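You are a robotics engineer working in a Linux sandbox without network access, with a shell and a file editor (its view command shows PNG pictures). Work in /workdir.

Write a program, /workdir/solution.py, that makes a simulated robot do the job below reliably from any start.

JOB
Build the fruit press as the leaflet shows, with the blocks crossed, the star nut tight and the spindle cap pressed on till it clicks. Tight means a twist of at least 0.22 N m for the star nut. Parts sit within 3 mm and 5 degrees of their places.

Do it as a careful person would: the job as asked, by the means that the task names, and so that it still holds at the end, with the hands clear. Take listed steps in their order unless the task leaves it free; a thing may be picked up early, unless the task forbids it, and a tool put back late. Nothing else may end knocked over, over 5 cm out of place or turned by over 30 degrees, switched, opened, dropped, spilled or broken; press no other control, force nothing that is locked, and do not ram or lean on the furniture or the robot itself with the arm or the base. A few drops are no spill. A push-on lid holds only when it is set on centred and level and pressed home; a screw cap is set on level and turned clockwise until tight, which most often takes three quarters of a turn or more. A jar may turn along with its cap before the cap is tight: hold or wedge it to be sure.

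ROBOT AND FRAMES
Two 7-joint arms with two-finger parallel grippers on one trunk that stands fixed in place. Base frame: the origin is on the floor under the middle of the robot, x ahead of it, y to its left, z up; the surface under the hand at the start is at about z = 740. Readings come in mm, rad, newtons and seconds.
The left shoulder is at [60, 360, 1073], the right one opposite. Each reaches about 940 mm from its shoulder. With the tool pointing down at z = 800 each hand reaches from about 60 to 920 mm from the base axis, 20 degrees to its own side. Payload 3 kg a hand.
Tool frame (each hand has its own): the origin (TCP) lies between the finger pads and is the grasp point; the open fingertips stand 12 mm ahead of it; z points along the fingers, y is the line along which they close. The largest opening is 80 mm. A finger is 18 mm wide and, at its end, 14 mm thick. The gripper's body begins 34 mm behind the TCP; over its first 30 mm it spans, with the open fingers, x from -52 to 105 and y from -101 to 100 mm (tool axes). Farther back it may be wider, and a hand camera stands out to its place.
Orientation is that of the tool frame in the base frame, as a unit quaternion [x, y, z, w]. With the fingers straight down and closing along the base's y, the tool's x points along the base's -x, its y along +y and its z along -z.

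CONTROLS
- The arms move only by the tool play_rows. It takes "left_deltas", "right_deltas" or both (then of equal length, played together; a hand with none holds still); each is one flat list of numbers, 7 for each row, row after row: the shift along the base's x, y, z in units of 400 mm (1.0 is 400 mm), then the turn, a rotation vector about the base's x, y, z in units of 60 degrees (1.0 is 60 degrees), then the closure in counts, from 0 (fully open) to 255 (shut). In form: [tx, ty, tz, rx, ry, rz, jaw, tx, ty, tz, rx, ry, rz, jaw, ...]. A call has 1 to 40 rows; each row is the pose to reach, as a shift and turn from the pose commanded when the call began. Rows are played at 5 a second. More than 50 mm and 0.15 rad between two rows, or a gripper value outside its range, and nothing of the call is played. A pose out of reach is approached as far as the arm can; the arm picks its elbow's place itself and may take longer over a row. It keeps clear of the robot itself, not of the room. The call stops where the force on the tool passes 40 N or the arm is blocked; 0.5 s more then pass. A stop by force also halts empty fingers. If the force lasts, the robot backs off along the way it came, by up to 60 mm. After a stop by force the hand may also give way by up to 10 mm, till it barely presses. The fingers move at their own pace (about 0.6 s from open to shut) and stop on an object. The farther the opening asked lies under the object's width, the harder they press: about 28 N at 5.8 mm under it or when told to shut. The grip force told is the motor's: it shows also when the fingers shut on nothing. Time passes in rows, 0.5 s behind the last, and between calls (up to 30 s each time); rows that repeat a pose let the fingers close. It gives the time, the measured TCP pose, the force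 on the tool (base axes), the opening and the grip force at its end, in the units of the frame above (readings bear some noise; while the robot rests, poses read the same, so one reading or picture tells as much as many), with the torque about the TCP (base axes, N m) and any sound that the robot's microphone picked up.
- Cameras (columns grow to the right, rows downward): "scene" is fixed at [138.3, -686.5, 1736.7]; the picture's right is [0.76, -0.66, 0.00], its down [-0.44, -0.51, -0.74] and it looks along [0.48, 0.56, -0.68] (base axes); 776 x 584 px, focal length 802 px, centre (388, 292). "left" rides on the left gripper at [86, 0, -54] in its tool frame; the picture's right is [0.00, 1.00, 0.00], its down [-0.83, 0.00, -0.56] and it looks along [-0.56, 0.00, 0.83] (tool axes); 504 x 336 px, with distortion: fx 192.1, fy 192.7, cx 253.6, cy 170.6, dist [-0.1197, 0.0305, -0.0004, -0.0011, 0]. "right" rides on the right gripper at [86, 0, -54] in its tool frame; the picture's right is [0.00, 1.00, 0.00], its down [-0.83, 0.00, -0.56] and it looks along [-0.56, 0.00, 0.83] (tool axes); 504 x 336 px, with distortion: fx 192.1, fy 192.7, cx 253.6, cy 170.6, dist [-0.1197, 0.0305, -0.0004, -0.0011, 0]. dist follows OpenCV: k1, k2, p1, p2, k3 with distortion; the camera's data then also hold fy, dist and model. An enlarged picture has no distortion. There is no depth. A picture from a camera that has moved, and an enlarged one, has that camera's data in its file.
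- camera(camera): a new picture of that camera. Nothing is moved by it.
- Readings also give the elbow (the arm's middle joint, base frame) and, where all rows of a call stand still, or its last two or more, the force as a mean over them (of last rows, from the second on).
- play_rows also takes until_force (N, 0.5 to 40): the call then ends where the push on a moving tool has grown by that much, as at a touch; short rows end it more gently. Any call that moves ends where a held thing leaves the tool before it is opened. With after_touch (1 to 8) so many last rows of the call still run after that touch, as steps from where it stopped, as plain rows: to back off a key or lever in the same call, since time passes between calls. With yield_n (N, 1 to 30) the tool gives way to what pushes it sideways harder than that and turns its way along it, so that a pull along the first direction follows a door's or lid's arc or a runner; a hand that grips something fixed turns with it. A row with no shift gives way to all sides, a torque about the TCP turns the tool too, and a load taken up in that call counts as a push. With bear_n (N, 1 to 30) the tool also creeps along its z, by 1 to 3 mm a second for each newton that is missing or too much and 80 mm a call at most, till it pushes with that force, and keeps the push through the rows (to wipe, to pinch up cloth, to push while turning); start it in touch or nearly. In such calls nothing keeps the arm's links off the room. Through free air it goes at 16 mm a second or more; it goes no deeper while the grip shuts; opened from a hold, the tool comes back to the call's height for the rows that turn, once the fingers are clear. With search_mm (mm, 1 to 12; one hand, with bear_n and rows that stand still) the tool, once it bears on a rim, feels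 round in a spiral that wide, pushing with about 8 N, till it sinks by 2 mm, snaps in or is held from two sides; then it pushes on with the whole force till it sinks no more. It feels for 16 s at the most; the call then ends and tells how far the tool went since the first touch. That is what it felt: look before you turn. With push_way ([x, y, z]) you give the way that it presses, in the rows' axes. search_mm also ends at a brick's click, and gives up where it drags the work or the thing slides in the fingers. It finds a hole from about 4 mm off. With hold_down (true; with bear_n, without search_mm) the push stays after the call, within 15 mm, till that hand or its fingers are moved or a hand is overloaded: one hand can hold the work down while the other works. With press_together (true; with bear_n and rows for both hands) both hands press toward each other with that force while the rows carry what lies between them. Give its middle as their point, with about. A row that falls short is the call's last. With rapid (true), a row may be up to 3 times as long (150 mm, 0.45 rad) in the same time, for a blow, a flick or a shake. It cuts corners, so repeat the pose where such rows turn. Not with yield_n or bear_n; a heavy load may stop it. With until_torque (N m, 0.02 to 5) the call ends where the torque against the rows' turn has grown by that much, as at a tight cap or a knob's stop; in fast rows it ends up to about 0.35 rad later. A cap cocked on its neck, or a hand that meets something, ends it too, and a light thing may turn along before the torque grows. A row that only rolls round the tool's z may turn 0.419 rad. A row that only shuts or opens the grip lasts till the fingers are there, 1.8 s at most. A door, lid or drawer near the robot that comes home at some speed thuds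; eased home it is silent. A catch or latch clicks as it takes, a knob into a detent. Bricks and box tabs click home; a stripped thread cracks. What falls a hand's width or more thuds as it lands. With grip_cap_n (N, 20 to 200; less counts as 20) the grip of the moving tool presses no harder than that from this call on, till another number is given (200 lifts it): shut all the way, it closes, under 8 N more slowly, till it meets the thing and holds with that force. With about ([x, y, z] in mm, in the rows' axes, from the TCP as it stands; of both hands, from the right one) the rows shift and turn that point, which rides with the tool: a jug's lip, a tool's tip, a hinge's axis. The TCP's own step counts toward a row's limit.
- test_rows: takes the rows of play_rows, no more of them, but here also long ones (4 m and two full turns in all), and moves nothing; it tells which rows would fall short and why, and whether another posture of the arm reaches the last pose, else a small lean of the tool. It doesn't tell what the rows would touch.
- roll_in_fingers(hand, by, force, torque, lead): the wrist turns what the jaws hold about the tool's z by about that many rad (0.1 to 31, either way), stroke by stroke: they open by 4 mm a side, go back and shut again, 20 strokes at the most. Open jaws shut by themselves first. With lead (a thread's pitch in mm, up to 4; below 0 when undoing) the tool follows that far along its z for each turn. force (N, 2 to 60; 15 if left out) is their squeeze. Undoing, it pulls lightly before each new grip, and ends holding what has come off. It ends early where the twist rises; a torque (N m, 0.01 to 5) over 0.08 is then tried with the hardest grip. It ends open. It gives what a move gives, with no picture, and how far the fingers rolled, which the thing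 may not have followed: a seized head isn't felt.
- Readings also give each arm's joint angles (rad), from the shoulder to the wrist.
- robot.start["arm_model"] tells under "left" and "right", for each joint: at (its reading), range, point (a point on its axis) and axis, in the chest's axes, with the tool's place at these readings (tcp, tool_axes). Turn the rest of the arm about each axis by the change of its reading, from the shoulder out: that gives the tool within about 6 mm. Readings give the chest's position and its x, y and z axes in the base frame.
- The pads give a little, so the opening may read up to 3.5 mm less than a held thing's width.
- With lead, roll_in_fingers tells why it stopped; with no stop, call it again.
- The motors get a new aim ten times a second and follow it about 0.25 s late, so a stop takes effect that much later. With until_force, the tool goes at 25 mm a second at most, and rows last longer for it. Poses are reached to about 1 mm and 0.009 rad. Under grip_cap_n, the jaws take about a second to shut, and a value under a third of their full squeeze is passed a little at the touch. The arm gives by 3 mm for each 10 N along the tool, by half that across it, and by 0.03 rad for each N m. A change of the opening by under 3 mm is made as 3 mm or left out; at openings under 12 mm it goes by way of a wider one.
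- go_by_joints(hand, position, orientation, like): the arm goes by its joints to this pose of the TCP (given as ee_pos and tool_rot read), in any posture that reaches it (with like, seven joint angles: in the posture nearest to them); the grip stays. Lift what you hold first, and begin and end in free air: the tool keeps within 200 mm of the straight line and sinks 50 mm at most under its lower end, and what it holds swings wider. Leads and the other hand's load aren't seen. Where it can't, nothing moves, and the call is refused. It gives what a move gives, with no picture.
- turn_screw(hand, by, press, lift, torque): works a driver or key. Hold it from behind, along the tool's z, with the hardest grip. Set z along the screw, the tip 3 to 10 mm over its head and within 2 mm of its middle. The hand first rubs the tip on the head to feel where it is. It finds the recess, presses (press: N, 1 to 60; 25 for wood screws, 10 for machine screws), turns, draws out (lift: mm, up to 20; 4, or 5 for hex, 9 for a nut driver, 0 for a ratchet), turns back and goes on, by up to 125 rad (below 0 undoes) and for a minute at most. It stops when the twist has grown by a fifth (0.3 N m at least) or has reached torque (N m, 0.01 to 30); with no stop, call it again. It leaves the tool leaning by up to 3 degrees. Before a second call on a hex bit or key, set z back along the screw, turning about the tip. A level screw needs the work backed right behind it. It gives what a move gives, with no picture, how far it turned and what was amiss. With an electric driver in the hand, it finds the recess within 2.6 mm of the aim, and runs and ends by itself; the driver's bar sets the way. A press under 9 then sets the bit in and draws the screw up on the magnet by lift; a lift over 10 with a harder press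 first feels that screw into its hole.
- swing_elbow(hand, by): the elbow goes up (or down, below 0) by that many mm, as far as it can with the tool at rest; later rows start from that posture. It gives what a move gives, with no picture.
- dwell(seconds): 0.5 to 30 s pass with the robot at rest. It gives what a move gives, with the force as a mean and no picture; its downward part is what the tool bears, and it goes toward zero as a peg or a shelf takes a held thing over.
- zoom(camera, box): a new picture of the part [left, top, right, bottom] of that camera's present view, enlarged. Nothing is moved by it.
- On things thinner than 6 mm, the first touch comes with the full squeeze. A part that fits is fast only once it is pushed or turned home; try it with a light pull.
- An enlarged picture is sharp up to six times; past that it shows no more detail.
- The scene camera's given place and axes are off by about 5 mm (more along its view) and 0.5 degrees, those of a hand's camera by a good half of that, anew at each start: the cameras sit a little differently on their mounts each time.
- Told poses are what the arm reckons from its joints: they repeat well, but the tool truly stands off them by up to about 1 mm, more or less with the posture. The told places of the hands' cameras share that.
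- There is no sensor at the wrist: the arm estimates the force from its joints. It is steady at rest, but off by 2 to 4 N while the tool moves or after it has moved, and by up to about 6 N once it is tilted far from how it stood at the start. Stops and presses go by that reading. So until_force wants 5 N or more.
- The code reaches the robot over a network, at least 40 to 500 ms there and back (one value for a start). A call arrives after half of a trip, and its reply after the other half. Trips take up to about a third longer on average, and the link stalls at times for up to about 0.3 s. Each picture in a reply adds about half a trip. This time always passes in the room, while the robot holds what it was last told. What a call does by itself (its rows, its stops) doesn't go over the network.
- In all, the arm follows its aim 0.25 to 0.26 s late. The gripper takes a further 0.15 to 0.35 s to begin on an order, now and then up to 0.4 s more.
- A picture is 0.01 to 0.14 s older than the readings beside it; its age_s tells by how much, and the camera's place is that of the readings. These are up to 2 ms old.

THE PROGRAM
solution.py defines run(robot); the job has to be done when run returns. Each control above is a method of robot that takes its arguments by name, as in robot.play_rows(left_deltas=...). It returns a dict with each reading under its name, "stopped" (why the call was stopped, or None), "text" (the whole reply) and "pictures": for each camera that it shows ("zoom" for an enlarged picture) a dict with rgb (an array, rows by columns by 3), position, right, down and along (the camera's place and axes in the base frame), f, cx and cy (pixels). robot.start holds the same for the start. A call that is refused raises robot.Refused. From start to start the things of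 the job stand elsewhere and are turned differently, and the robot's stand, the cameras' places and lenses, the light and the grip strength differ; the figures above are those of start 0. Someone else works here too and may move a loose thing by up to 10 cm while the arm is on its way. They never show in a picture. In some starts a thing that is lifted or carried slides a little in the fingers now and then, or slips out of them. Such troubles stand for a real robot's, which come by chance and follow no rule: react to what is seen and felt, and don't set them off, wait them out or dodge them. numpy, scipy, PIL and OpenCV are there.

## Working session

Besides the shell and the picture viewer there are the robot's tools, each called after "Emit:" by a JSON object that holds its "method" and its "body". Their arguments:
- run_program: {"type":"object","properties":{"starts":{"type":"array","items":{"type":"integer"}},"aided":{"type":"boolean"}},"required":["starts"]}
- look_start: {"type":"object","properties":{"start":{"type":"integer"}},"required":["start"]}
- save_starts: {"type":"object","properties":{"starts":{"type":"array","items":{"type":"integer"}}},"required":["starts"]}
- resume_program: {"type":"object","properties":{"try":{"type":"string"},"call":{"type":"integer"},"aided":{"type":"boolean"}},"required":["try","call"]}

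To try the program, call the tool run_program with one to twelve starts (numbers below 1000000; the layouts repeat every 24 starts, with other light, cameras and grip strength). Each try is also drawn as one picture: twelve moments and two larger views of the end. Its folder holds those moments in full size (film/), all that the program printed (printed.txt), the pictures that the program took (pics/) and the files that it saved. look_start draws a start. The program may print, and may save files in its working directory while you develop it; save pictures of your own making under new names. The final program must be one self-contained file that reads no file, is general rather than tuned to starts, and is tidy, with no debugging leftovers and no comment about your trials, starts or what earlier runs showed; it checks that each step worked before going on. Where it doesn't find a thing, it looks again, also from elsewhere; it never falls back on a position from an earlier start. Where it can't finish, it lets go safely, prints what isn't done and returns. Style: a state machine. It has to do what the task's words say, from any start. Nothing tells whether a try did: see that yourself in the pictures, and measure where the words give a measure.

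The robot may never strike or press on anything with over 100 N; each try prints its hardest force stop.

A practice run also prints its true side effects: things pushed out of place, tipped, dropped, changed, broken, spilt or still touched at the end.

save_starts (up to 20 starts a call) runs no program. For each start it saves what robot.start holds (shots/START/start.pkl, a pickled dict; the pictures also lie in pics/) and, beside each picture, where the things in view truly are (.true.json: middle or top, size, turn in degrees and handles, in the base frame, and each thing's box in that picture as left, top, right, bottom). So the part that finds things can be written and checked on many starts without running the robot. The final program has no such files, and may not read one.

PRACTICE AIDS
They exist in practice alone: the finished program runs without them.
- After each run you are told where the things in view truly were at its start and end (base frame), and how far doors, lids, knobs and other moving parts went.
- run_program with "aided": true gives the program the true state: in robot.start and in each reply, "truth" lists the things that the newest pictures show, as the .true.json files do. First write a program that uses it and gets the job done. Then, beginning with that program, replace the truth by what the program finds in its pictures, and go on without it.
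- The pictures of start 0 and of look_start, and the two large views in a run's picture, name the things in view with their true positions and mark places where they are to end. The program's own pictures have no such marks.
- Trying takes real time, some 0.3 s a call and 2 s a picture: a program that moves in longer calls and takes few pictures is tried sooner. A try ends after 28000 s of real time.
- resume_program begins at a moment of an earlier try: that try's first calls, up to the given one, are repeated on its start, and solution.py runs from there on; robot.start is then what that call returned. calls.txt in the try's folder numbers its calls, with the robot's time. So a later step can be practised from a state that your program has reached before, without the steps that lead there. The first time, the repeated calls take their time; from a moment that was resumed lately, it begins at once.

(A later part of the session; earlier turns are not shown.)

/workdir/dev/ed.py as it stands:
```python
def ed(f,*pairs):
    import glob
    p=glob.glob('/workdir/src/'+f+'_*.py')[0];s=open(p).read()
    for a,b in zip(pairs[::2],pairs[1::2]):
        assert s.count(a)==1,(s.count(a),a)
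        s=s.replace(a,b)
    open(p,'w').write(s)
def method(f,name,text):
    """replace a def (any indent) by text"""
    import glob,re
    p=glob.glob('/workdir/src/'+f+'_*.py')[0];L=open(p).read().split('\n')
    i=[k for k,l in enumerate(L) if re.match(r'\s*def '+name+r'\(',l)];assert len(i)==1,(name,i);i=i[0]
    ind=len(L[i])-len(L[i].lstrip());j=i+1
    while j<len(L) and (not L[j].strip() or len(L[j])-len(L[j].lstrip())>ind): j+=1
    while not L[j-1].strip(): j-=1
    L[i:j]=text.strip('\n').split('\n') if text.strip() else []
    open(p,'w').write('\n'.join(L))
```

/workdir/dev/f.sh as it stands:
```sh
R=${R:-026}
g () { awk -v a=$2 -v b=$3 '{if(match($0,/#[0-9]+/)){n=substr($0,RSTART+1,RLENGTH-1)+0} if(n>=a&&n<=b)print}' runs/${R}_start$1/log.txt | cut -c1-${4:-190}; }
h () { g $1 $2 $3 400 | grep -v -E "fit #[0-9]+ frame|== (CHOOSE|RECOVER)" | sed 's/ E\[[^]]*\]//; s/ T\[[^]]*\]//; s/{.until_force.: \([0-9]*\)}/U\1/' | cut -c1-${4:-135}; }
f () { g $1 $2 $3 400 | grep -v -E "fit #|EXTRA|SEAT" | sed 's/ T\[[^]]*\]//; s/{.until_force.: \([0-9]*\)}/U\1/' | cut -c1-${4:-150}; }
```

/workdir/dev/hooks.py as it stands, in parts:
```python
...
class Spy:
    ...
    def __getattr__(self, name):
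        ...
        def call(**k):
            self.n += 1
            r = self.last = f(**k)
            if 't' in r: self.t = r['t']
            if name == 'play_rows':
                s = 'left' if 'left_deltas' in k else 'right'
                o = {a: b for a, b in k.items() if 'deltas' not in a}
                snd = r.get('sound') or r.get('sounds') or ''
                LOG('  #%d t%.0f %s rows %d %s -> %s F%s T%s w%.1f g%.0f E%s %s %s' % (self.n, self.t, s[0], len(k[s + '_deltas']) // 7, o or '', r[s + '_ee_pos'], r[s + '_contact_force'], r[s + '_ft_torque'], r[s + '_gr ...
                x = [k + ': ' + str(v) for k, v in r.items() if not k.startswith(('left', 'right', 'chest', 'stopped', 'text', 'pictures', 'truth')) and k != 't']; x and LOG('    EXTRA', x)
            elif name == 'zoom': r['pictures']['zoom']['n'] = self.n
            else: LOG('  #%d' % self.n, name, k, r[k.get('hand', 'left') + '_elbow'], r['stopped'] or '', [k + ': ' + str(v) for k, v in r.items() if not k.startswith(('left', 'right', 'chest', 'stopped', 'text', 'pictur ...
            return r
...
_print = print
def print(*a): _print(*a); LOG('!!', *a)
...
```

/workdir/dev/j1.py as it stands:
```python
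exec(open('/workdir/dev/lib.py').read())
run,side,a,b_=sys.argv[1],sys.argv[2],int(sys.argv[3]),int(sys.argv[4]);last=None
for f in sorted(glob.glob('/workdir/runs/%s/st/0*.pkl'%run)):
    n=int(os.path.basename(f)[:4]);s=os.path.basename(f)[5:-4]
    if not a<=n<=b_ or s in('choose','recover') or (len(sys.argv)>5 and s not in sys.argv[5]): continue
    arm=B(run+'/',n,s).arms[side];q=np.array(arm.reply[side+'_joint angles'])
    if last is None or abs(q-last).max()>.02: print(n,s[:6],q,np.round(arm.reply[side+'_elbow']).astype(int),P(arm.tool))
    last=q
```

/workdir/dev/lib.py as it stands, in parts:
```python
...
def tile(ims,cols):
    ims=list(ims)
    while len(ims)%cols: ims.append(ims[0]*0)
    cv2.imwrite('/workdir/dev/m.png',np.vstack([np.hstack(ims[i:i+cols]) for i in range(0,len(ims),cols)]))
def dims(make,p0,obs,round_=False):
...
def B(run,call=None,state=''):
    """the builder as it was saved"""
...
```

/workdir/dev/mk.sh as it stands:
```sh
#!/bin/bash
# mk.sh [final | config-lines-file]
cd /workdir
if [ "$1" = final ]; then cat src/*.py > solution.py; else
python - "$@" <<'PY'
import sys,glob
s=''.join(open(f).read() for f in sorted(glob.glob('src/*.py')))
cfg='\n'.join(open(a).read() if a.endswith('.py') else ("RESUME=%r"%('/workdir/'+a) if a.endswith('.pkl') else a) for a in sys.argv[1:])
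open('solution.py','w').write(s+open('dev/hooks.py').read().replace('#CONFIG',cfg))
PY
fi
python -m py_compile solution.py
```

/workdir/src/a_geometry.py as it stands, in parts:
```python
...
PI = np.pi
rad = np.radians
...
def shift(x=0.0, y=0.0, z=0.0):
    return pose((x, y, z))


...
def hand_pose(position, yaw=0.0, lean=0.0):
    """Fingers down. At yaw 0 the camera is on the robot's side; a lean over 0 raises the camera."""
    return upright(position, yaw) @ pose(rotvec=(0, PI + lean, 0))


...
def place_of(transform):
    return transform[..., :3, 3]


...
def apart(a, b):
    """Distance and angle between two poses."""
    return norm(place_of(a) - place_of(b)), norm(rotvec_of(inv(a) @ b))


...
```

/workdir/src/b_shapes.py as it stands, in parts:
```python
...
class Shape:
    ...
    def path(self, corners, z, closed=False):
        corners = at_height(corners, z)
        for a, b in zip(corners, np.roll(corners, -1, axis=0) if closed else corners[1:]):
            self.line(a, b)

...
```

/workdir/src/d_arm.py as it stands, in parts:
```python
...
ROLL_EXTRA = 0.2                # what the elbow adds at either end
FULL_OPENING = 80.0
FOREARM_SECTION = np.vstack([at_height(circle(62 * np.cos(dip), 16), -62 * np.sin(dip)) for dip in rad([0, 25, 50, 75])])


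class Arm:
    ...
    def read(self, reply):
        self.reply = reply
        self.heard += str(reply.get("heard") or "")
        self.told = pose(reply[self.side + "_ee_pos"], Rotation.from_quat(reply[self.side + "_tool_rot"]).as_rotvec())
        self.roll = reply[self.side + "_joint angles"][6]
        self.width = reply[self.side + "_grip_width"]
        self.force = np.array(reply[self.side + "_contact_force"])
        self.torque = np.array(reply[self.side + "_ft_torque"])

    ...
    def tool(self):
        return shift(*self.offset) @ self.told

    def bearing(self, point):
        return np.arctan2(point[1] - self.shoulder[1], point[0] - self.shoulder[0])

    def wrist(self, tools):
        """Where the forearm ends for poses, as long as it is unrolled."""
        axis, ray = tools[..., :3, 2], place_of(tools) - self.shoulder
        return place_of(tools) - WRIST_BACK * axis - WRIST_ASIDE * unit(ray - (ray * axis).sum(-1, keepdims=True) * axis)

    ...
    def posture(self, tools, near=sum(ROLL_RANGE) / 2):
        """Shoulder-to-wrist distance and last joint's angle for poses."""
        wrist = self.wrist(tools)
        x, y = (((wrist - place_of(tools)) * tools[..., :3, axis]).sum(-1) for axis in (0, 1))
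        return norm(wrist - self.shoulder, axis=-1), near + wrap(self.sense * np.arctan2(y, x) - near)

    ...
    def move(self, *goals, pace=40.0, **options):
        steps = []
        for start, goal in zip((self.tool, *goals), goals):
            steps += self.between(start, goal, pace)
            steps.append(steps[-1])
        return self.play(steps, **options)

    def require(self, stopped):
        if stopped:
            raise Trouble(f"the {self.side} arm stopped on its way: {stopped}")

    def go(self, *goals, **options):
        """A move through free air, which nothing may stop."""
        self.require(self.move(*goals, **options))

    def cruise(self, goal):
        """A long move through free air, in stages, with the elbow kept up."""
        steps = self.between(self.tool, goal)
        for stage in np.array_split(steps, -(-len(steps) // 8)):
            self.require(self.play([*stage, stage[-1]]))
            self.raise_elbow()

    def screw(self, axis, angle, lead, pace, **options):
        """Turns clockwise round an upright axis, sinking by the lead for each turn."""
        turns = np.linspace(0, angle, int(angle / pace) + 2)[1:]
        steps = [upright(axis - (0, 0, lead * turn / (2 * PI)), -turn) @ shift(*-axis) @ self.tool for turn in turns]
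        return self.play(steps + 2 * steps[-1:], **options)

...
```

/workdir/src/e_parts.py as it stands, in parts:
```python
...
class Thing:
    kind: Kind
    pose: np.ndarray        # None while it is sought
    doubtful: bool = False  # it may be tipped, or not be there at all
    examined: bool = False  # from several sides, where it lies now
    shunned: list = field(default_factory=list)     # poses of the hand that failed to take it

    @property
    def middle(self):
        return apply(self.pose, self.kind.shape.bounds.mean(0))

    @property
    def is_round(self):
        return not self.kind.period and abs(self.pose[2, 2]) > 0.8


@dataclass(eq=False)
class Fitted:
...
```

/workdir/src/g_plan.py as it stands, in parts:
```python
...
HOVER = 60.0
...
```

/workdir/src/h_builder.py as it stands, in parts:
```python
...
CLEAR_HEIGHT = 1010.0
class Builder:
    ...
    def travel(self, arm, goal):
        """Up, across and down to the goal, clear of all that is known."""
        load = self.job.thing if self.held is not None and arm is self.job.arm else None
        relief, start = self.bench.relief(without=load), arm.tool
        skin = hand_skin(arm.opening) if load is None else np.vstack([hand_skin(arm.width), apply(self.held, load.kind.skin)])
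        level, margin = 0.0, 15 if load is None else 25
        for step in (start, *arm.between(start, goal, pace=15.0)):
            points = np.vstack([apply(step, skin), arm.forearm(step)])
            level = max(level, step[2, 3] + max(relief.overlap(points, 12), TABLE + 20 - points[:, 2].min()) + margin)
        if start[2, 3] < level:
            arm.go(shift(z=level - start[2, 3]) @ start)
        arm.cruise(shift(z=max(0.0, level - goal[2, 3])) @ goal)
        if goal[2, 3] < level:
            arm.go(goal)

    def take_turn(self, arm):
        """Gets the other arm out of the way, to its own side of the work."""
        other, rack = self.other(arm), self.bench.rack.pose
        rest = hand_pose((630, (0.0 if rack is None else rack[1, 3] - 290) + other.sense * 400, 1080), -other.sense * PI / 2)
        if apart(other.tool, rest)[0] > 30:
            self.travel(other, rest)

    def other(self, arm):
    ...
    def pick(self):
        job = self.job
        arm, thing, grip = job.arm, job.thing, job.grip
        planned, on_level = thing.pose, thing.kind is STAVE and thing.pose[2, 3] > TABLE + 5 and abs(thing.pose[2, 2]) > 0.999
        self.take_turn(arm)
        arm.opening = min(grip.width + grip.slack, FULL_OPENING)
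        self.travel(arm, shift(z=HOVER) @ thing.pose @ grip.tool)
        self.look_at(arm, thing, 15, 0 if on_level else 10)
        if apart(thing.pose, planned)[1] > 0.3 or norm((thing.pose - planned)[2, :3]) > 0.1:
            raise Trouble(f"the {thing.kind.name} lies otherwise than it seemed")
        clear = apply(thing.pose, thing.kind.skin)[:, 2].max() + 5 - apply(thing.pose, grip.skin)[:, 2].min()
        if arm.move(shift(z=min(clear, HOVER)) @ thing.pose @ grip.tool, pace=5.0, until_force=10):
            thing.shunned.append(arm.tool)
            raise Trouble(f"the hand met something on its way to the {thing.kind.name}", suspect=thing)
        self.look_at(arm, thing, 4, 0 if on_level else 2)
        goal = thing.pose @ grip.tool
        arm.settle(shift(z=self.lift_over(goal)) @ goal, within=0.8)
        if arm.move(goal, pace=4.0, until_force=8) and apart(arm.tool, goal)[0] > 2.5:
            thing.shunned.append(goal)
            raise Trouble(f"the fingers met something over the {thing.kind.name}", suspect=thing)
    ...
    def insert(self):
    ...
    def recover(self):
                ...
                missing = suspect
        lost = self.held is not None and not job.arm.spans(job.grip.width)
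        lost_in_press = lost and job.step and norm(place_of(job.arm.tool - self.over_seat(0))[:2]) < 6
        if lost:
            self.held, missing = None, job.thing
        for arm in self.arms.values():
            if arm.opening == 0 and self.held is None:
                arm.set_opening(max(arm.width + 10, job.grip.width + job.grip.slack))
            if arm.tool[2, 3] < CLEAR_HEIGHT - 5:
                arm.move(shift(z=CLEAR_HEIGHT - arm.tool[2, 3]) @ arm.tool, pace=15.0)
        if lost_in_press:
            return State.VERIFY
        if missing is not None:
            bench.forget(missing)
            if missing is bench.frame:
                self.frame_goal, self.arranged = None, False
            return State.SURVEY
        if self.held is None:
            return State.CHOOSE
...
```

```bash
cd /workdir; ls runs/029_start38; sed -n 265,268p runs/029_start38/calls.txt | cut -c1-200; R=029; . dev/f.sh; g 38 262 301 | grep -E " l rows|swing|==" | sed 's/ T\[[^]]*\]//; s/ F\[[^]]*\]//' | cut -c1-120; python dev/j1.py 029_start40 left 0 445 "survey calibrate insert gauge set_down"
```

```text
calls.txt
film
film.png
log.txt
ov
pics
printed.txt
solution.py
st
265 569.1 s play_rows
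266 569.4 s zoom
267 572.0 s play_rows
268 572.3 s zoom
  #262 t564 l rows 12  -> [816.4, 139.2, 1009.9] w16.0 g0 E[ 315  367 1276]  
== SURVEY #262 t564 cpu170
  #263 t566 l rows 6  -> [719.5, 300.4, 1030.1] w79.9 g0 E[ 211  418 1357]  
  #264 swing_elbow {'hand': 'left', 'by': 18.79744981538626} [208.9, 403.0, 1359.9]  ['t: 567.3']
  #265 t569 l rows 5  -> [641.1, 427.6, 1048.3] w79.9 g0 E[ 134  347 1391]  
  #267 t572 l rows 8  -> [642.1, 158.1, 1046.9] w79.9 g0 E[ 122  237 1369]  
  #269 t575 l rows 8  -> [635.3, 261.6, 1064.6] w79.9 g0 E[ 132  194 1345]  
  #270 swing_elbow {'hand': 'left', 'by': 56.64935549162788} [143.1, 277.0, 1378.1]  ['t: 576.3']
  #271 t578 l rows 7  -> [630.6, 348.3, 1079.9] w79.9 g0 E[ 165  282 1372]  
  #279 t593 l rows 8  -> [706.1, 391.1, 1063.2] w79.9 g0 E[ 205  267 1351]  
  #280 t595 l rows 7  -> [772.0, 428.1, 1046.6] w79.9 g0 E[ 241  331 1343]  
  #282 t598 l rows 8  -> [771.6, 157.5, 1047.8] w79.9 g0 E[ 222  213 1316]  
  #284 t601 l rows 6  -> [649.9, 308.4, 1047.3] w79.9 g0 E[ 140  370 1390]  
  #285 t602 l rows 5  -> [551.4, 427.7, 1046.9] w79.9 g0 E[  32  493 1370]  
  #286 swing_elbow {'hand': 'left', 'by': 43.091777003046495} [37.9, 444.0, 1388.0]  ['t: 603.9']
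  #288 t607 l rows 8  -> [551.5, 157.7, 1047.2] w79.9 g0 E[ 103  393 1395]  
  #290 t610 l rows 8  -> [593.2, 260.9, 1065.2] w79.9 g0 E[ 125  366 1393]  
  #291 t612 l rows 7  -> [631.3, 349.0, 1080.2] w79.9 g0 E[ 162  334 1382]  
== CHOOSE #301 t626 cpu234
== EXAMINE #301 t626 cpu234
0 survey [ 0.13  0.11  0.11  1.83 -0.01  1.21  0.25] [ 174  336 1378] (635.3 220.4 1111.6 y-0.1)
16 calibr [-0.06  0.07 -0.01  1.96 -0.    1.12 -1.64] [ 164  367 1383] (630.4 400.0 1079.6 y-90.2)
49 survey [ 0.59  0.95 -0.08  0.8   0.07  1.4   0.95] [ 317  196 1190] (727.8 -50.9 994.2 y24.0)
93 insert [ 0.02  0.06 -0.    1.97  0.    1.11 -1.56] [ 162  358 1383] (630.0 351.3 1080.2 y-90.0)
228 insert [ 0.37  0.69 -0.16  1.8  -1.29  0.07 -1.6 ] [ 310  276 1266] (737.3 141.6 853.0 y-180.0)
231 gauge [ 0.7   0.52  0.11  1.7  -0.82  1.1  -1.12] [ 227  206 1308] (595.3 -44.6 957.9 y-136.2)
235 insert [ 0.25  0.28  0.02  2.17 -1.05  0.18 -1.88] [ 220  318 1355] (660.0 152.2 959.9 y-179.9)
256 insert [ 0.23  0.84 -0.01  1.55 -0.96  0.16 -2.01] [ 343  293 1221] (811.0 141.3 853.0 y179.5)
283 insert [ 0.41  0.68 -0.3   1.85 -1.26 -0.05 -1.63] [ 309  280 1269] (737.3 192.2 852.9 y-179.9)
308 insert [ 0.14  0.82  0.01  1.61 -1.02  0.11 -2.02] [ 344  319 1228] (811.3 191.9 852.4 y179.7)
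330 insert [ 0.36  0.68 -0.36  1.84 -1.43 -0.13 -1.51] [ 313  295 1269] (736.9 242.1 853.2 y179.9)
356 insert [ 0.05  0.8   0.02  1.65 -1.04  0.05 -2.06] [ 344  344 1233] (811.2 241.4 853.1 y179.7)
381 insert [ 0.42  0.72 -0.52  1.92 -1.15 -0.29 -1.79] [ 316  291 1264] (737.5 291.6 852.6 y179.5)
414 insert [-0.06  0.8   0.06  1.67 -1.04  0.02 -2.14] [ 344  371 1234] (812.5 290.7 852.8 y179.9)
439 insert [-0.06  0.67 -0.08  1.78 -1.83 -0.12 -1.38] [ 320  381 1270] (736.9 342.2 853.3 y179.4)
443 gauge [ 0.39  0.66  0.26  1.34 -2.85 -0.58 -0.73] [ 289  242 1274] (585.0 -83.5 994.7 y118.0)
```

View /workdir/start0/pics/000_scene.png

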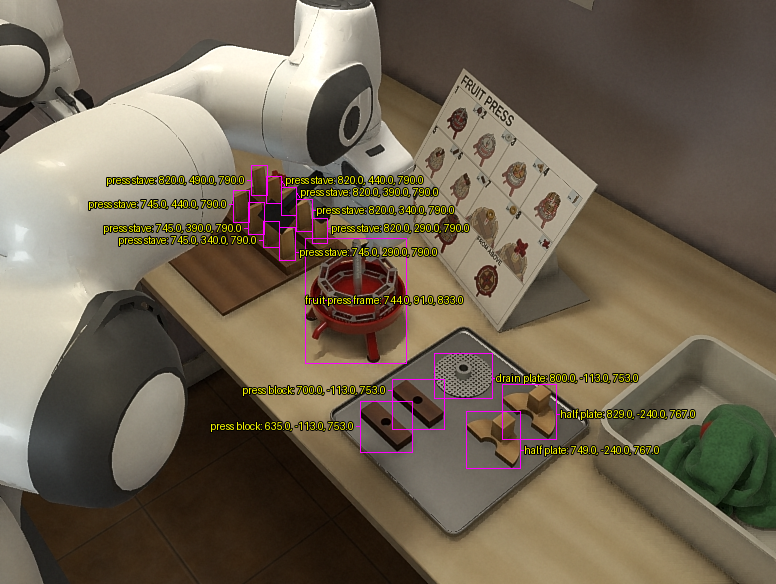

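```bash
cd /workdir; cat > dev/x7.py <<'EOF'
def exp(self):
    arm=self.arms['left'];r=self.robot
    def Q(): return np.array(arm.reply['left_joint angles'])
    def gj(T,like,tag):
        t=r.t
        try:
            arm.read(r.go_by_joints(hand='left',position=[float(x) for x in place_of(T)],orientation=[float(x) for x in Rotation.from_matrix(T[:3,:3]).as_quat()],like=[float(x) for x in like]))
            _print(tag,'ok %.1fs'%(r.t-t),Q(),'err %.1f %.3f'%apart(arm.tool,T),arm.reply['stopped'],'|',arm.reply['text'][:100].replace('\n',' '))
        except r.Refused as e: _print(tag,'REFUSED',str(e)[:260])
    def nominal(T): return [-arm.bearing(arm.wrist(T)),0.4,0,1.9,0,0.7,float(arm.posture(T)[1])]
    def mv(T,tag): s=arm.move(T);_print(tag,s,Q())
    self.arms['right'].go(hand_pose((620,-720,1060),PI/2));_print('right',self.arms['right'].reply['right_joint angles'],self.arms['right'].reply['right_elbow'])
    pole=hand_pose((630,350,1080),-PI/2);mv(pole,'pole')
    flip=[-2.3,-0.1,2.3,1.96,0.09,1.11,-1.62]
    gj(pole,flip,'flip at pole');gj(pole,nominal(pole),'unflip at pole')
    far=hand_pose((742,281,1010),PI,rad(38))
    gj(pole,flip,'flip at pole');mv(far,'far');gj(far,nominal(far),'unflip at far')
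    gj(pole,flip,'flip to pole');mv(far,'far');gj(pole,nominal(pole),'unflip far->pole')
    near=hand_pose((737,342,983),PI,rad(38));mv(near,'near');gj(near,nominal(near),'nominal near')
    gj(near,[0,.6,0,1.8,-2.4,-.3,-.8],'wristflip near');gj(near,nominal(near),'unflip near')
    gj(near,[0,.6,0,1.8,-2.4,-.3,-.8],'wristflip near')
    seat=hand_pose((585,-84,995),rad(110),rad(38));mv(seat,'seat');gj(seat,nominal(seat),'unflip seat')
    gj(near,nominal(near),'seat->near')
    for i in range(4): mv(shift(z=-60)@near,'down');mv(near,'up')
    gj(seat,nominal(seat),'near->seat')
Builder.run=exp
EOF
sed -i "s|else: LOG('  #%d' % self.n, name, k, r\[k.get('hand', 'left') + '_elbow'\]|else: LOG('  #%d' % self.n, name, {a: np.round(b, 2) if a != 'hand' else b for a, b in k.items()}, r[k.get('hand', 'left') + '_joint angles'], r[k.get('hand', 'left') + '_elbow']|; s|np.round(r\[s + '_elbow'\]).astype(int), (r|str(np.round(r[s + '_elbow']).astype(int)) + ' Q' + str(np.round(r[s + '_joint angles'], 1)), (r|" dev/hooks.py; dev/mk.sh dev/x7.py
```

```text
(no output)
```

Emit:
{"method": "run_program", "body": {"starts": [2]}}

```text
start 2: the program ran to its end; ended at 82 s after 27 calls; force stops 0; side effects: none; picture: runs/030_start2/film.png
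truly, at the start (base frame, mm): fruit press frame middle [740.0, -15.0, 833.0], turned -101.0 degrees; press stave middle [793.0, 348.0, 790.0], turned 3.0 degrees; press stave middle [795.0, 299.0, 790.0], turned 3.0 degrees; press stave middle [798.0, 249.0, 790.0], turned 3.0 degrees; press stave middle [800.0, 199.0, 790.0], turned 3.0 degrees; press stave middle [803.0, 149.0, 790.0], turned 3.0 degrees; press stave middle [718.0, 345.0, 790.0], turned 3.0 degrees; press stave middle [720.0, 295.0, 790.0], turned 3.0 degrees; press stave middle [723.0, 245.0, 790.0], turned 3.0 degrees; press stave middle [725.0, 195.0, 790.0], turned 3.0 degrees; press stave middle [728.0, 145.0, 790.0], turned 3.0 degrees; drain plate middle [794.0, -249.0, 753.0], turned -85.0 degrees; half plate middle [835.0, -373.0, 767.0], turned -85.0 degrees; press block middle [695.0, -258.0, 753.0], turned -85.0 degrees; half plate middle [755.0, -380.0, 767.0], turned -85.0 degrees; press block middle [630.0, -264.0, 753.0], turned -85.0 degrees
truly, at the end (base frame, mm): fruit press frame middle [740.0, -15.0, 833.0], turned -101.0 degrees; press stave middle [793.0, 348.0, 790.0], turned 3.0 degrees; press stave middle [795.0, 299.0, 790.0], turned 3.0 degrees; press stave middle [798.0, 249.0, 790.0], turned 3.0 degrees; press stave middle [800.0, 199.0, 790.0], turned 3.0 degrees; press stave middle [803.0, 149.0, 790.0], turned 3.0 degrees; press stave middle [718.0, 345.0, 790.0], turned 3.0 degrees; press stave middle [720.0, 295.0, 790.0], turned 3.0 degrees; press stave middle [723.0, 245.0, 790.0], turned 3.0 degrees; press stave middle [725.0, 195.0, 790.0], turned 3.0 degrees; press stave middle [728.0, 145.0, 790.0], turned 3.0 degrees; drain plate middle [794.0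, -249.0, 753.0], turned -85.0 degrees; half plate middle [835.0, -373.0, 767.0], turned -85.0 degrees; press block middle [695.0, -258.0, 753.0], turned -85.0 degrees; half plate middle [755.0, -380.0, 767.0], turned -85.0 degrees; press block middle [630.0, -264.0, 753.0], turned -85.0 degrees
9 -3.18]
unflip at far ok 5.1s [-0.01  0.3   0.08  2.08 -0.57  0.11 -2.54] err 0.1 0.005 None | t: 29.1 left_ee_pos: [741.9, 281.0, 1010.1] left_tool_rot: [0.945, 0.002, 0.327, -0.001] left_contac
flip to pole ok 4.5s [-2.17 -0.1   2.16  1.97  0.1   1.11 -1.62] err 0.4 0.003 None | t: 33.6 left_ee_pos: [629.7, 349.9, 1079.7] left_tool_rot: [0.708, 0.706, 0.0, 0.0] left_contact_for
far None [-2.56 -0.34  2.69  2.1   0.24  0.08 -3.17]
unflip far->pole ok 5.3s [-0.1   0.06  0.12  1.97 -0.01  1.11 -1.55] err 0.4 0.003 None | t: 42.6 left_ee_pos: [630.0, 350.3, 1079.8] left_tool_rot: [0.707, 0.707, 0.001, 0.001] left_contact
near None [-0.25  0.35  0.21  2.11 -0.65  0.04 -2.58]
nominal near ok 1.0s [-0.25  0.34  0.2   2.11 -0.65  0.04 -2.58] err 0.6 0.004 None | t: 47.3 left_ee_pos: [736.7, 341.8, 983.5] left_tool_rot: [0.946, 0.0, 0.325, -0.002] left_contact_f
wristflip near ok 3.7s [ 0.37  0.6  -0.56  1.53 -2.43 -0.48 -0.54] err 0.6 0.005 None | t: 51.0 left_ee_pos: [737.0, 341.8, 982.4] left_tool_rot: [0.945, 0.0, 0.327, 0.002] left_contact_fo
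unflip near ok 3.9s [-0.17  0.34  0.13  2.13 -0.53  0.02 -2.68] err 0.9 0.002 None | t: 54.9 left_ee_pos: [736.7, 342.3, 982.2] left_tool_rot: [0.945, 0.001, 0.326, 0.0] left_contact_fo
wristflip near ok 3.9s [ 0.36  0.6  -0.54  1.53 -2.46 -0.48 -0.52] err 0.3 0.004 None | t: 58.8 left_ee_pos: [737.1, 342.3, 983.1] left_tool_rot: [0.945, -0.001, 0.327, 0.001] left_contact
seat it fell short [ 0.24  0.63  0.34  1.42 -2.85 -0.57 -0.81]
unflip seat ok 4.1s [-0.47  0.86  1.21  1.98 -0.94  0.38 -3.18] err 0.5 0.005 None | t: 65.9 left_ee_pos: [585.1, -83.7, 994.6] left_tool_rot: [0.774, -0.544, 0.265, 0.186] left_contact
seat->near ok 2.7s [-0.16  0.34  0.13  2.13 -0.5   0.02 -2.7 ] err 0.6 0.001 None | t: 68.6 left_ee_pos: [737.2, 342.5, 983.3] left_tool_rot: [0.946, 0.0, 0.325, 0.0] left_contact_forc
down None [ 0.02  0.46 -0.08  2.11 -0.59 -0.11 -2.58]
up None [-0.18  0.34  0.14  2.12 -0.55  0.02 -2.66]
down None [ 0.01  0.47 -0.08  2.1  -0.64 -0.12 -2.53]
up None [-0.17  0.34  0.14  2.12 -0.53  0.03 -2.68]
down None [ 0.01  0.46 -0.08  2.1  -0.62 -0.11 -2.55]
up None [-0.2   0.34  0.16  2.12 -0.57  0.02 -2.63]
down None [-0.03  0.47 -0.05  2.1  -0.67 -0.11 -2.52]
up None [-0.17  0.34  0.14  2.12 -0.55  0.03 -2.65]
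near->seat ok 2.5s [-0.4   0.73  1.12  2.01 -0.68  0.29 -3.34] err 0.2 0.003 None | t: 81.8 left_ee_pos: [585.0, -84.1, 995.2] left_tool_rot: [0.774, -0.543, 0.266, 0.188] left_contact
built 0 calls 27 t 81.8
```

```bash
cd /workdir; head -6 runs/030_start2/printed.txt | cut -c1-150; grep go_by runs/030_start2/log.txt | sed 's/{.*}//' | cut -c1-150 | head -30
```

```text
right [-0.309, 0.387, -0.312, 1.588, 0.124, 1.187, -2.218] [236.2, -443.3, 1336.0]
pole None [ 0.01  0.06  0.01  1.97  0.    1.11 -1.55]
flip at pole ok 4.5s [-2.14 -0.11  2.12  1.97  0.1   1.12 -1.63] err 0.6 0.006 None | t: 11.6 left_ee_pos: [629.9, 350.4, 1079.5] left_tool_rot: [0.70
unflip at pole ok 4.5s [-0.17  0.06  0.19  1.97 -0.02  1.11 -1.54] err 0.3 0.004 None | t: 16.1 left_ee_pos: [630.0, 350.3, 1080.0] left_tool_rot: [0.
flip at pole ok 4.1s [-2.17 -0.11  2.16  1.97  0.09  1.11 -1.62] err 0.4 0.006 None | t: 20.2 left_ee_pos: [630.3, 350.2, 1080.0] left_tool_rot: [0.70
far None [-2.56 -0.34  2.69  2.1   0.25  0.09 -3.18]
  #3 go_by_joints  [-2.136, -0.113, 2.122, 1.969, 0.101, 1.117, -1.627] [162.1, 330.9, 1382.0]  ['t: 11.6']
  #4 go_by_joints  [-0.173, 0.063, 0.194, 1.967, -0.016, 1.115, -1.543] [162.0, 362.0, 1383.0]  ['t: 16.1']
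  #5 go_by_joints  [-2.171, -0.106, 2.161, 1.969, 0.093, 1.114, -1.621] [161.0, 333.1, 1382.1]  ['t: 20.2']
  #7 go_by_joints  [-0.01, 0.305, 0.077, 2.079, -0.571, 0.11, -2.536] [233.7, 356.0, 1349.9]  ['t: 29.1']
  #8 go_by_joints  [-2.173, -0.105, 2.161, 1.97, 0.098, 1.114, -1.625] [161.2, 333.9, 1381.9]  ['t: 33.6']
  #10 go_by_joints  [-0.105, 0.058, 0.124, 1.974, -0.009, 1.107, -1.548] [161.1, 360.0, 1384.0]  ['t: 42.6']
  #12 go_by_joints  [-0.248, 0.344, 0.204, 2.11, -0.651, 0.04, -2.576] [241.1, 388.1, 1343.0]  ['t: 47.3']
  #13 go_by_joints  [0.372, 0.602, -0.564, 1.534, -2.428, -0.485, -0.539] [295.9, 314.9, 1294.0]  ['t: 51.0']
  #14 go_by_joints  [-0.168, 0.34, 0.133, 2.126, -0.525, 0.017, -2.677] [241.9, 380.1, 1344.2]  ['t: 54.9']
  #15 go_by_joints  [0.36, 0.599, -0.543, 1.527, -2.459, -0.483, -0.518] [296.0, 317.2, 1293.9]  ['t: 58.8']
  #17 go_by_joints  [-0.468, 0.857, 1.21, 1.979, -0.937, 0.38, -3.178] [324.9, 407.0, 1257.9]  ['t: 65.9']
  #18 go_by_joints  [-0.161, 0.339, 0.129, 2.126, -0.497, 0.021, -2.7] [240.8, 379.0, 1344.1]  ['t: 68.6']
  #27 go_by_joints  [-0.401, 0.731, 1.117, 2.011, -0.677, 0.291, -3.342] [308.1, 384.9, 1283.9]  ['t: 81.8']
```

```bash
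cd /workdir; for s in 38 40 43 45 46; do echo "-- $s"; grep -B3 "row [0-9]* (.* hand): the held thing" runs/029_start$s/log.txt | grep -E "^  #.*rows" | sed 's/ T\[[^]]*\]//; s/ F\[[^]]*\]//; s/ E\[[^]]*\]//' | cut -c1-90; done; python dev/j1.py 029_start46 right 476 480; grep -n -E "examined|found|^!!" runs/029_start46/log.txt | cut -c1-260 | tail -16; cat dev/x5.py
```

```text
-- 38
  #209 t446 l rows 5  -> [742.0, 139.8, 853.3] w6.8 g29  
  #210 t447 l rows 4  -> [742.0, 139.4, 957.1] w6.8 g29  
  #211 t449 l rows 8  -> [653.0, 26.7, 958.3] w0.0 g22 row 5 (left hand): the held thing l
  #257 t555 l rows 7 {'until_force': 8} -> [816.4, 139.7, 826.8] w16.0 g0  
  #259 t558 l rows 3  -> [816.4, 139.8, 826.9] w7.5 g30  
  #260 t559 l rows 5  -> [816.3, 139.6, 853.4] w0.0 g22 row 5 (left hand): the held thing 
-- 40
  #120 t255 r rows 2  -> [754.2, -385.7, 791.1] w27.1 g0  
  #121 t256 r rows 3  -> [754.2, -385.7, 791.2] w21.4 g25  
  #122 t258 r rows 5  -> [754.1, -385.6, 816.5] w0.0 g20 row 5 (right hand): the held thin
-- 43
  #256 t578 r rows 2  -> [836.4, -332.3, 828.1] w21.5 g43  
  #257 t580 r rows 6  -> [791.0, -339.5, 837.6] w21.5 g43  
  #258 t582 r rows 5  -> [753.4, -346.6, 843.5] w0.0 g34 row 5 (right hand): the held thin
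-- 45
  #506 t953 r rows 6 {'until_force': 8} -> [703.0, -144.2, 765.1] w37.3 g0  
  #508 t955 r rows 3  -> [703.0, -144.2, 765.1] w29.5 g32  
  #509 t956 r rows 5  -> [702.6, -144.2, 790.9] w0.0 g23 row 5 (right hand): the held thin
-- 46
  #544 t973 r rows 3  -> [706.1, -136.1, 765.7] w29.4 g42  
  #545 t975 r rows 5  -> [705.8, -136.5, 791.3] w29.4 g42  
  #546 t976 r rows 6  -> [705.8, -136.2, 970.8] w0.0 g30 row 6 (right hand): the held thin
476 insert [ 0.8   1.04  0.06  1.2  -0.77  0.34 -2.19] [ 276 -131 1161] (616.9 280.2 855.0 y-150.4)
479 gauge [ 1.    1.04 -0.12  0.64 -0.55  1.56 -1.41] [ 238 -101 1162] (607.3 200.0 1028.1 y136.2)
887:   found [('frame', [636, 71, 740]), ('drain plate', [636, 71, 798]), ('half plate', [636, 71, 802]), ('half plate', [636, 71, 804]), ('block', [636, 71, 851]), ('rack', [784, 340, 750]), ('spindle cap', [579, 480, 742]), ('star nut', [902, 441, 742]), ('w
889:!! no block is in sight
917:   found [('frame', [636, 71, 740]), ('drain plate', [636, 71, 798]), ('half plate', [636, 71, 802]), ('half plate', [636, 71, 804]), ('block', [636, 71, 851]), ('rack', [784, 340, 750]), ('spindle cap', [579, 480, 742]), ('star nut', [902, 441, 742]), ('w
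919:!! no block is in sight
942:   found [('frame', [636, 71, 740]), ('drain plate', [636, 71, 798]), ('half plate', [636, 71, 802]), ('half plate', [636, 71, 804]), ('block', [636, 71, 851]), ('rack', [784, 340, 750]), ('spindle cap', [579, 480, 742]), ('star nut', [902, 441, 742]), ('w
956:!! examine: the block is not there
986:   found [('frame', [636, 71, 740]), ('drain plate', [636, 71, 798]), ('half plate', [636, 71, 802]), ('half plate', [636, 71, 804]), ('block', [636, 71, 851]), ('rack', [784, 340, 750]), ('spindle cap', [579, 480, 742]), ('star nut', [902, 441, 742]), ('w
988:!! no block is in sight
1017:   found [('frame', [636, 71, 740]), ('drain plate', [636, 71, 798]), ('half plate', [636, 71, 802]), ('half plate', [636, 71, 804]), ('block', [636, 71, 851]), ('rack', [784, 340, 750]), ('spindle cap', [579, 480, 742]), ('star nut', [902, 441, 742]), ('
1019:!! no block is in sight
1049:   found [('frame', [636, 71, 740]), ('drain plate', [636, 71, 798]), ('half plate', [636, 71, 802]), ('half plate', [636, 71, 804]), ('block', [636, 71, 851]), ('rack', [784, 340, 750]), ('spindle cap', [579, 480, 742]), ('star nut', [902, 441, 742]), ('
1051:!! no block is in sight
1080:   found [('frame', [636, 71, 740]), ('drain plate', [636, 71, 798]), ('half plate', [636, 71, 802]), ('half plate', [636, 71, 804]), ('block', [636, 71, 851]), ('rack', [784, 340, 750]), ('spindle cap', [579, 480, 742]), ('star nut', [902, 441, 742]), ('
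1082:!! no block is in sight
1105:   found [('frame', [636, 71, 740]), ('drain plate', [636, 71, 798]), ('half plate', [636, 71, 802]), ('half plate', [636, 71, 804]), ('block', [636, 71, 851]), ('rack', [784, 340, 750]), ('spindle cap', [579, 480, 742]), ('star nut', [902, 441, 742]), ('
1116:!! Not done: a block is not in place; a washer is not in place; a star nut is not in place; a spindle cap is not in place; the star nut is not tight; the cap has not clicked
import json
_ins = Builder.insert
RNG = np.random.default_rng(int(time.time() * 1000) % 100000)
def insert(self):
    job = self.job; arm, step = job.arm, job.step
    if step.number < 4: return _ins(self)
    goal = self.over_seat(step.entry - step.seat[2, 3] + 28)
    top = max(goal[2, 3], arm.tool[2, 3] + 75)
    arm.go(shift(z=top - arm.tool[2, 3]) @ arm.tool)
    steps = arm.between(arm.tool, shift(z=top + 20 - goal[2, 3]) @ goal)
    far = [i for i, s in enumerate(steps) if norm(place_of(s - self.bench.frame.pose)[:2]) > 110]
    k = RNG.integers(0, max(far + [0]) + 1)
    if k: arm.play(steps[:k])
    arm.opening = job.grip.width + 6; arm.play(steps[k:k + 4] + steps[k:k + 4][-1:]); self.held = None
    LOG('!! DROP', step.kind.name, P(steps[k]))
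    self.bench.loose.remove(job.thing); self.bench.built[step] = Fitted(step.kind, self.bench.frame, shift(z=-300) @ job.target); self.bench.tight = True
    return State.CHOOSE
Builder.insert = insert
def inspect(self):
    b = self.bench
    b.built = {s: p for s, p in b.built.items() if s.number < 4}; b.tight = False
    fs, fp = Bench.find_strays, Bench.find_parts; Bench.find_strays = Bench.find_parts = lambda *a: None
    T = {}; z = self.robot._r.zoom
    lk = Arm.look
    def look(a, *p, **k):
        v = lk(a, *p, **k); t = self.robot.last.get('truth'); t = t['things'] if isinstance(t, dict) else t
        for x in t or (): T[x['name']] = x
        return v
    Arm.look = look
    self.survey(); Arm.look = lk; Bench.find_strays, Bench.find_parts = fs, fp
    json.dump(T, open('truth.json', 'w'))
    dump(self, 'st/%04d_choose.pkl' % self.robot.n)
    return State.DONE
Builder.inspect = inspect
```

```bash
cd /workdir; export OMP_NUM_THREADS=1 OPENBLAS_NUM_THREADS=1; cat > /tmp/e.py <<'EOF'
import sys;sys.path.insert(0,'/workdir/dev')
from ed import *
ed('d','''        self.roll = reply[self.side + "_joint angles"][6]
''','''        self.joints = np.array(reply[self.side + "_joint angles"])
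        self.roll = self.joints[6]
''',
'''    def bearing(self, point):''','''    @property
    def rest(self):
        return hand_pose((430, self.sense * 420, SWING_HEIGHT), -self.sense * PI / 2)

    @property
    def is_twisted(self):
        """Whether the upper arm or the forearm has rolled over, so that the joints would soon meet their ends."""
        return abs(self.joints[[2, 4]]).max() > 1.65

    def bearing(self, point):''',
'''FULL_OPENING = 80.0
''','''FULL_OPENING = 80.0
SWING_HEIGHT = 1060.0           # where the hand needn't keep to a straight line
''',
'''    def screw(self, axis''','''    def rise_to(self, height):
        if self.tool[2, 3] < height - 5:
            self.move(shift(z=height - self.tool[2, 3]) @ self.tool, pace=25.0)

    def swing(self, goal=None):
        """Rises and goes by the joints into the plain posture, elbow up and forearm unrolled; on the spot without a goal."""
        self.rise_to(SWING_HEIGHT)
        goal = self.tool if goal is None else goal
        plain = (-self.sense * self.bearing(self.wrist(goal)), 0.4, 0.0, 1.9, 0.0, 0.7, self.posture(goal)[1])
        try:
            self.read(self.robot.go_by_joints(hand=self.side, position=(place_of(goal) - self.offset).tolist(),
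                                              orientation=Rotation.from_matrix(goal[:3, :3]).as_quat().tolist(),
                                              like=[float(angle) for angle in plain]))
        except self.robot.Refused:
            self.cruise(goal)
        self.require(self.reply["stopped"])

    def screw(self, axis''')
method('h','take_turn','''
    def take_turn(self, arm):
        """Gets the other arm out of the way."""
        other = self.other(arm)
        if apart(other.tool, other.rest)[0] > 30:
            other.swing(other.rest)
''')
ed('h','''        load = self.job.thing if self.held is not None and arm is self.job.arm else None
''','''        if arm.is_twisted:
            arm.swing()
        load = self.job.thing if self.held is not None and arm is self.job.arm else None
''',
'''            if arm.tool[2, 3] < CLEAR_HEIGHT - 5:
                arm.move(shift(z=CLEAR_HEIGHT - arm.tool[2, 3]) @ arm.tool, pace=15.0)
''','''            arm.rise_to(CLEAR_HEIGHT)
''',
'''        self.travel(arm, shift(z=HOVER) @ thing.pose @ grip.tool)
''','''        try:
            self.travel(arm, shift(z=HOVER) @ thing.pose @ grip.tool)
        except Trouble:
            thing.shunned.append(thing.pose @ grip.tool)
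            raise
''')
EOF
python /tmp/e.py
cat > dev/j2.py <<'EOF'
exec(open('/workdir/dev/lib.py').read())
for d in sorted(glob.glob('/workdir/runs/%s*'%sys.argv[1])):
    run=os.path.basename(d);Q=[]
    for f in sorted(glob.glob(d+'/st/0*.pkl')):
        n=int(os.path.basename(f)[:4]);s=os.path.basename(f)[5:-4]
        if s not in('insert','verify','set_down','tighten'): continue
        b=B(run+'/',n,s);arm=b.job.arm;Q.append(arm.reply[arm.side+'_joint angles'])
    Q=np.array(Q);print(run,'J3',np.sort(abs(Q[:,2]))[-3:],'J5',np.sort(abs(Q[:,4]))[-4:],'J6',np.sort(Q[:,5])[:2])
EOF
python dev/j2.py 029
```

```text
029_start36 J3 [0.7  0.75 0.84] J5 [1.19 1.32 1.56 2.24] J6 [-0.34 -0.34]
029_start37 J3 [0.67 0.69 0.82] J5 [0.92 0.93 1.09 1.27] J6 [-0.27 -0.25]
029_start38 J3 [2.82 2.86 2.86] J5 [0.64 0.87 0.9  1.54] J6 [-0.2  -0.15]
029_start39 J3 [0.62 0.85 0.97] J5 [1.1  1.25 1.4  1.51] J6 [-0.33 -0.28]
029_start40 J3 [0.52 0.65 0.87] J5 [1.43 1.83 2.48 2.58] J6 [-0.5  -0.47]
029_start41 J3 [0.41 0.48 0.81] J5 [0.93 1.01 1.45 1.72] J6 [-0.34 -0.24]
029_start42 J3 [0.24 0.25 0.29] J5 [0.42 0.43 0.72 0.8 ] J6 [0.1  0.36]
029_start43 J3 [0.83 0.85 1.02] J5 [1.27 1.32 1.43 1.61] J6 [-0.28 -0.25]
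029_start44 J3 [0.56 0.77 0.81] J5 [1.36 1.37 1.56 2.14] J6 [-0.27 -0.25]
029_start45 J3 [0.89 0.96 1.  ] J5 [0.98 1.05 1.33 1.62] J6 [-0.32 -0.26]
029_start46 J3 [0.5  0.5  0.86] J5 [1.   1.41 1.48 1.86] J6 [-0.28 -0.26]
029_start47 J3 [0.55 0.63 0.7 ] J5 [1.15 1.15 1.17 1.36] J6 [-0.25 -0.24]
```

```bash
cd /workdir; ls; ls src dev bak; wc -l src/*; cat dev/mk.sh
```

```text
__pycache__
bak
dev
pics
runs
shots
solution.py
src
start0
bak:
src_023
src_027
src_029

dev:
base.py
bench0.pkl
bench1.pkl
bench3.pkl
bench9.pkl
c1.py
c2.py
c3.py
det.pkl
e1.py
e2.py
e3.py
e4.py
e5.py
ed.py
f.sh
g1.pkl
g1.py
g2.pkl
g2.py
g3.py
g4.pkl
g4.py
g5.py
g6.py
gfit.py
hooks.py
j1.py
j2.py
k1.py
k2.py
l1.py
leaf.png
lib.py
m.png
m2.png
mk.sh
mont.py
p1.py
p2.py
p3.py
p4.py
p5.py
post.pkl
r1.py
r2.py
s.sh
s2.py
s3.py
s4.py
s5.py
s6.py
show.py
st1.py
stitch.py
t.py
tools.py
v1.py
v2.py
v3.py
v4.py
v5.py
v6.py
x1.py
x2.py
x3.py
x4.py
x5.py
x6.py
x7.py

src:
a_geometry.py
b_shapes.py
c_vision.py
d_arm.py
e_parts.py
f_bench.py
g_plan.py
h_builder.py
   107 src/a_geometry.py
   282 src/b_shapes.py
   268 src/c_vision.py
   238 src/d_arm.py
   179 src/e_parts.py
   170 src/f_bench.py
   225 src/g_plan.py
   547 src/h_builder.py
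  2016 total
#!/bin/bash
# mk.sh [final | config-lines-file]
cd /workdir
if [ "$1" = final ]; then cat src/*.py > solution.py; else
python - "$@" <<'PY'
import sys,glob
s=''.join(open(f).read() for f in sorted(glob.glob('src/*.py')))
cfg='\n'.join(open(a).read() if a.endswith('.py') else ("RESUME=%r"%('/workdir/'+a) if a.endswith('.pkl') else a) for a in sys.argv[1:])
open('solution.py','w').write(s+open('dev/hooks.py').read().replace('#CONFIG',cfg))
PY
fi
python -m py_compile solution.py
```

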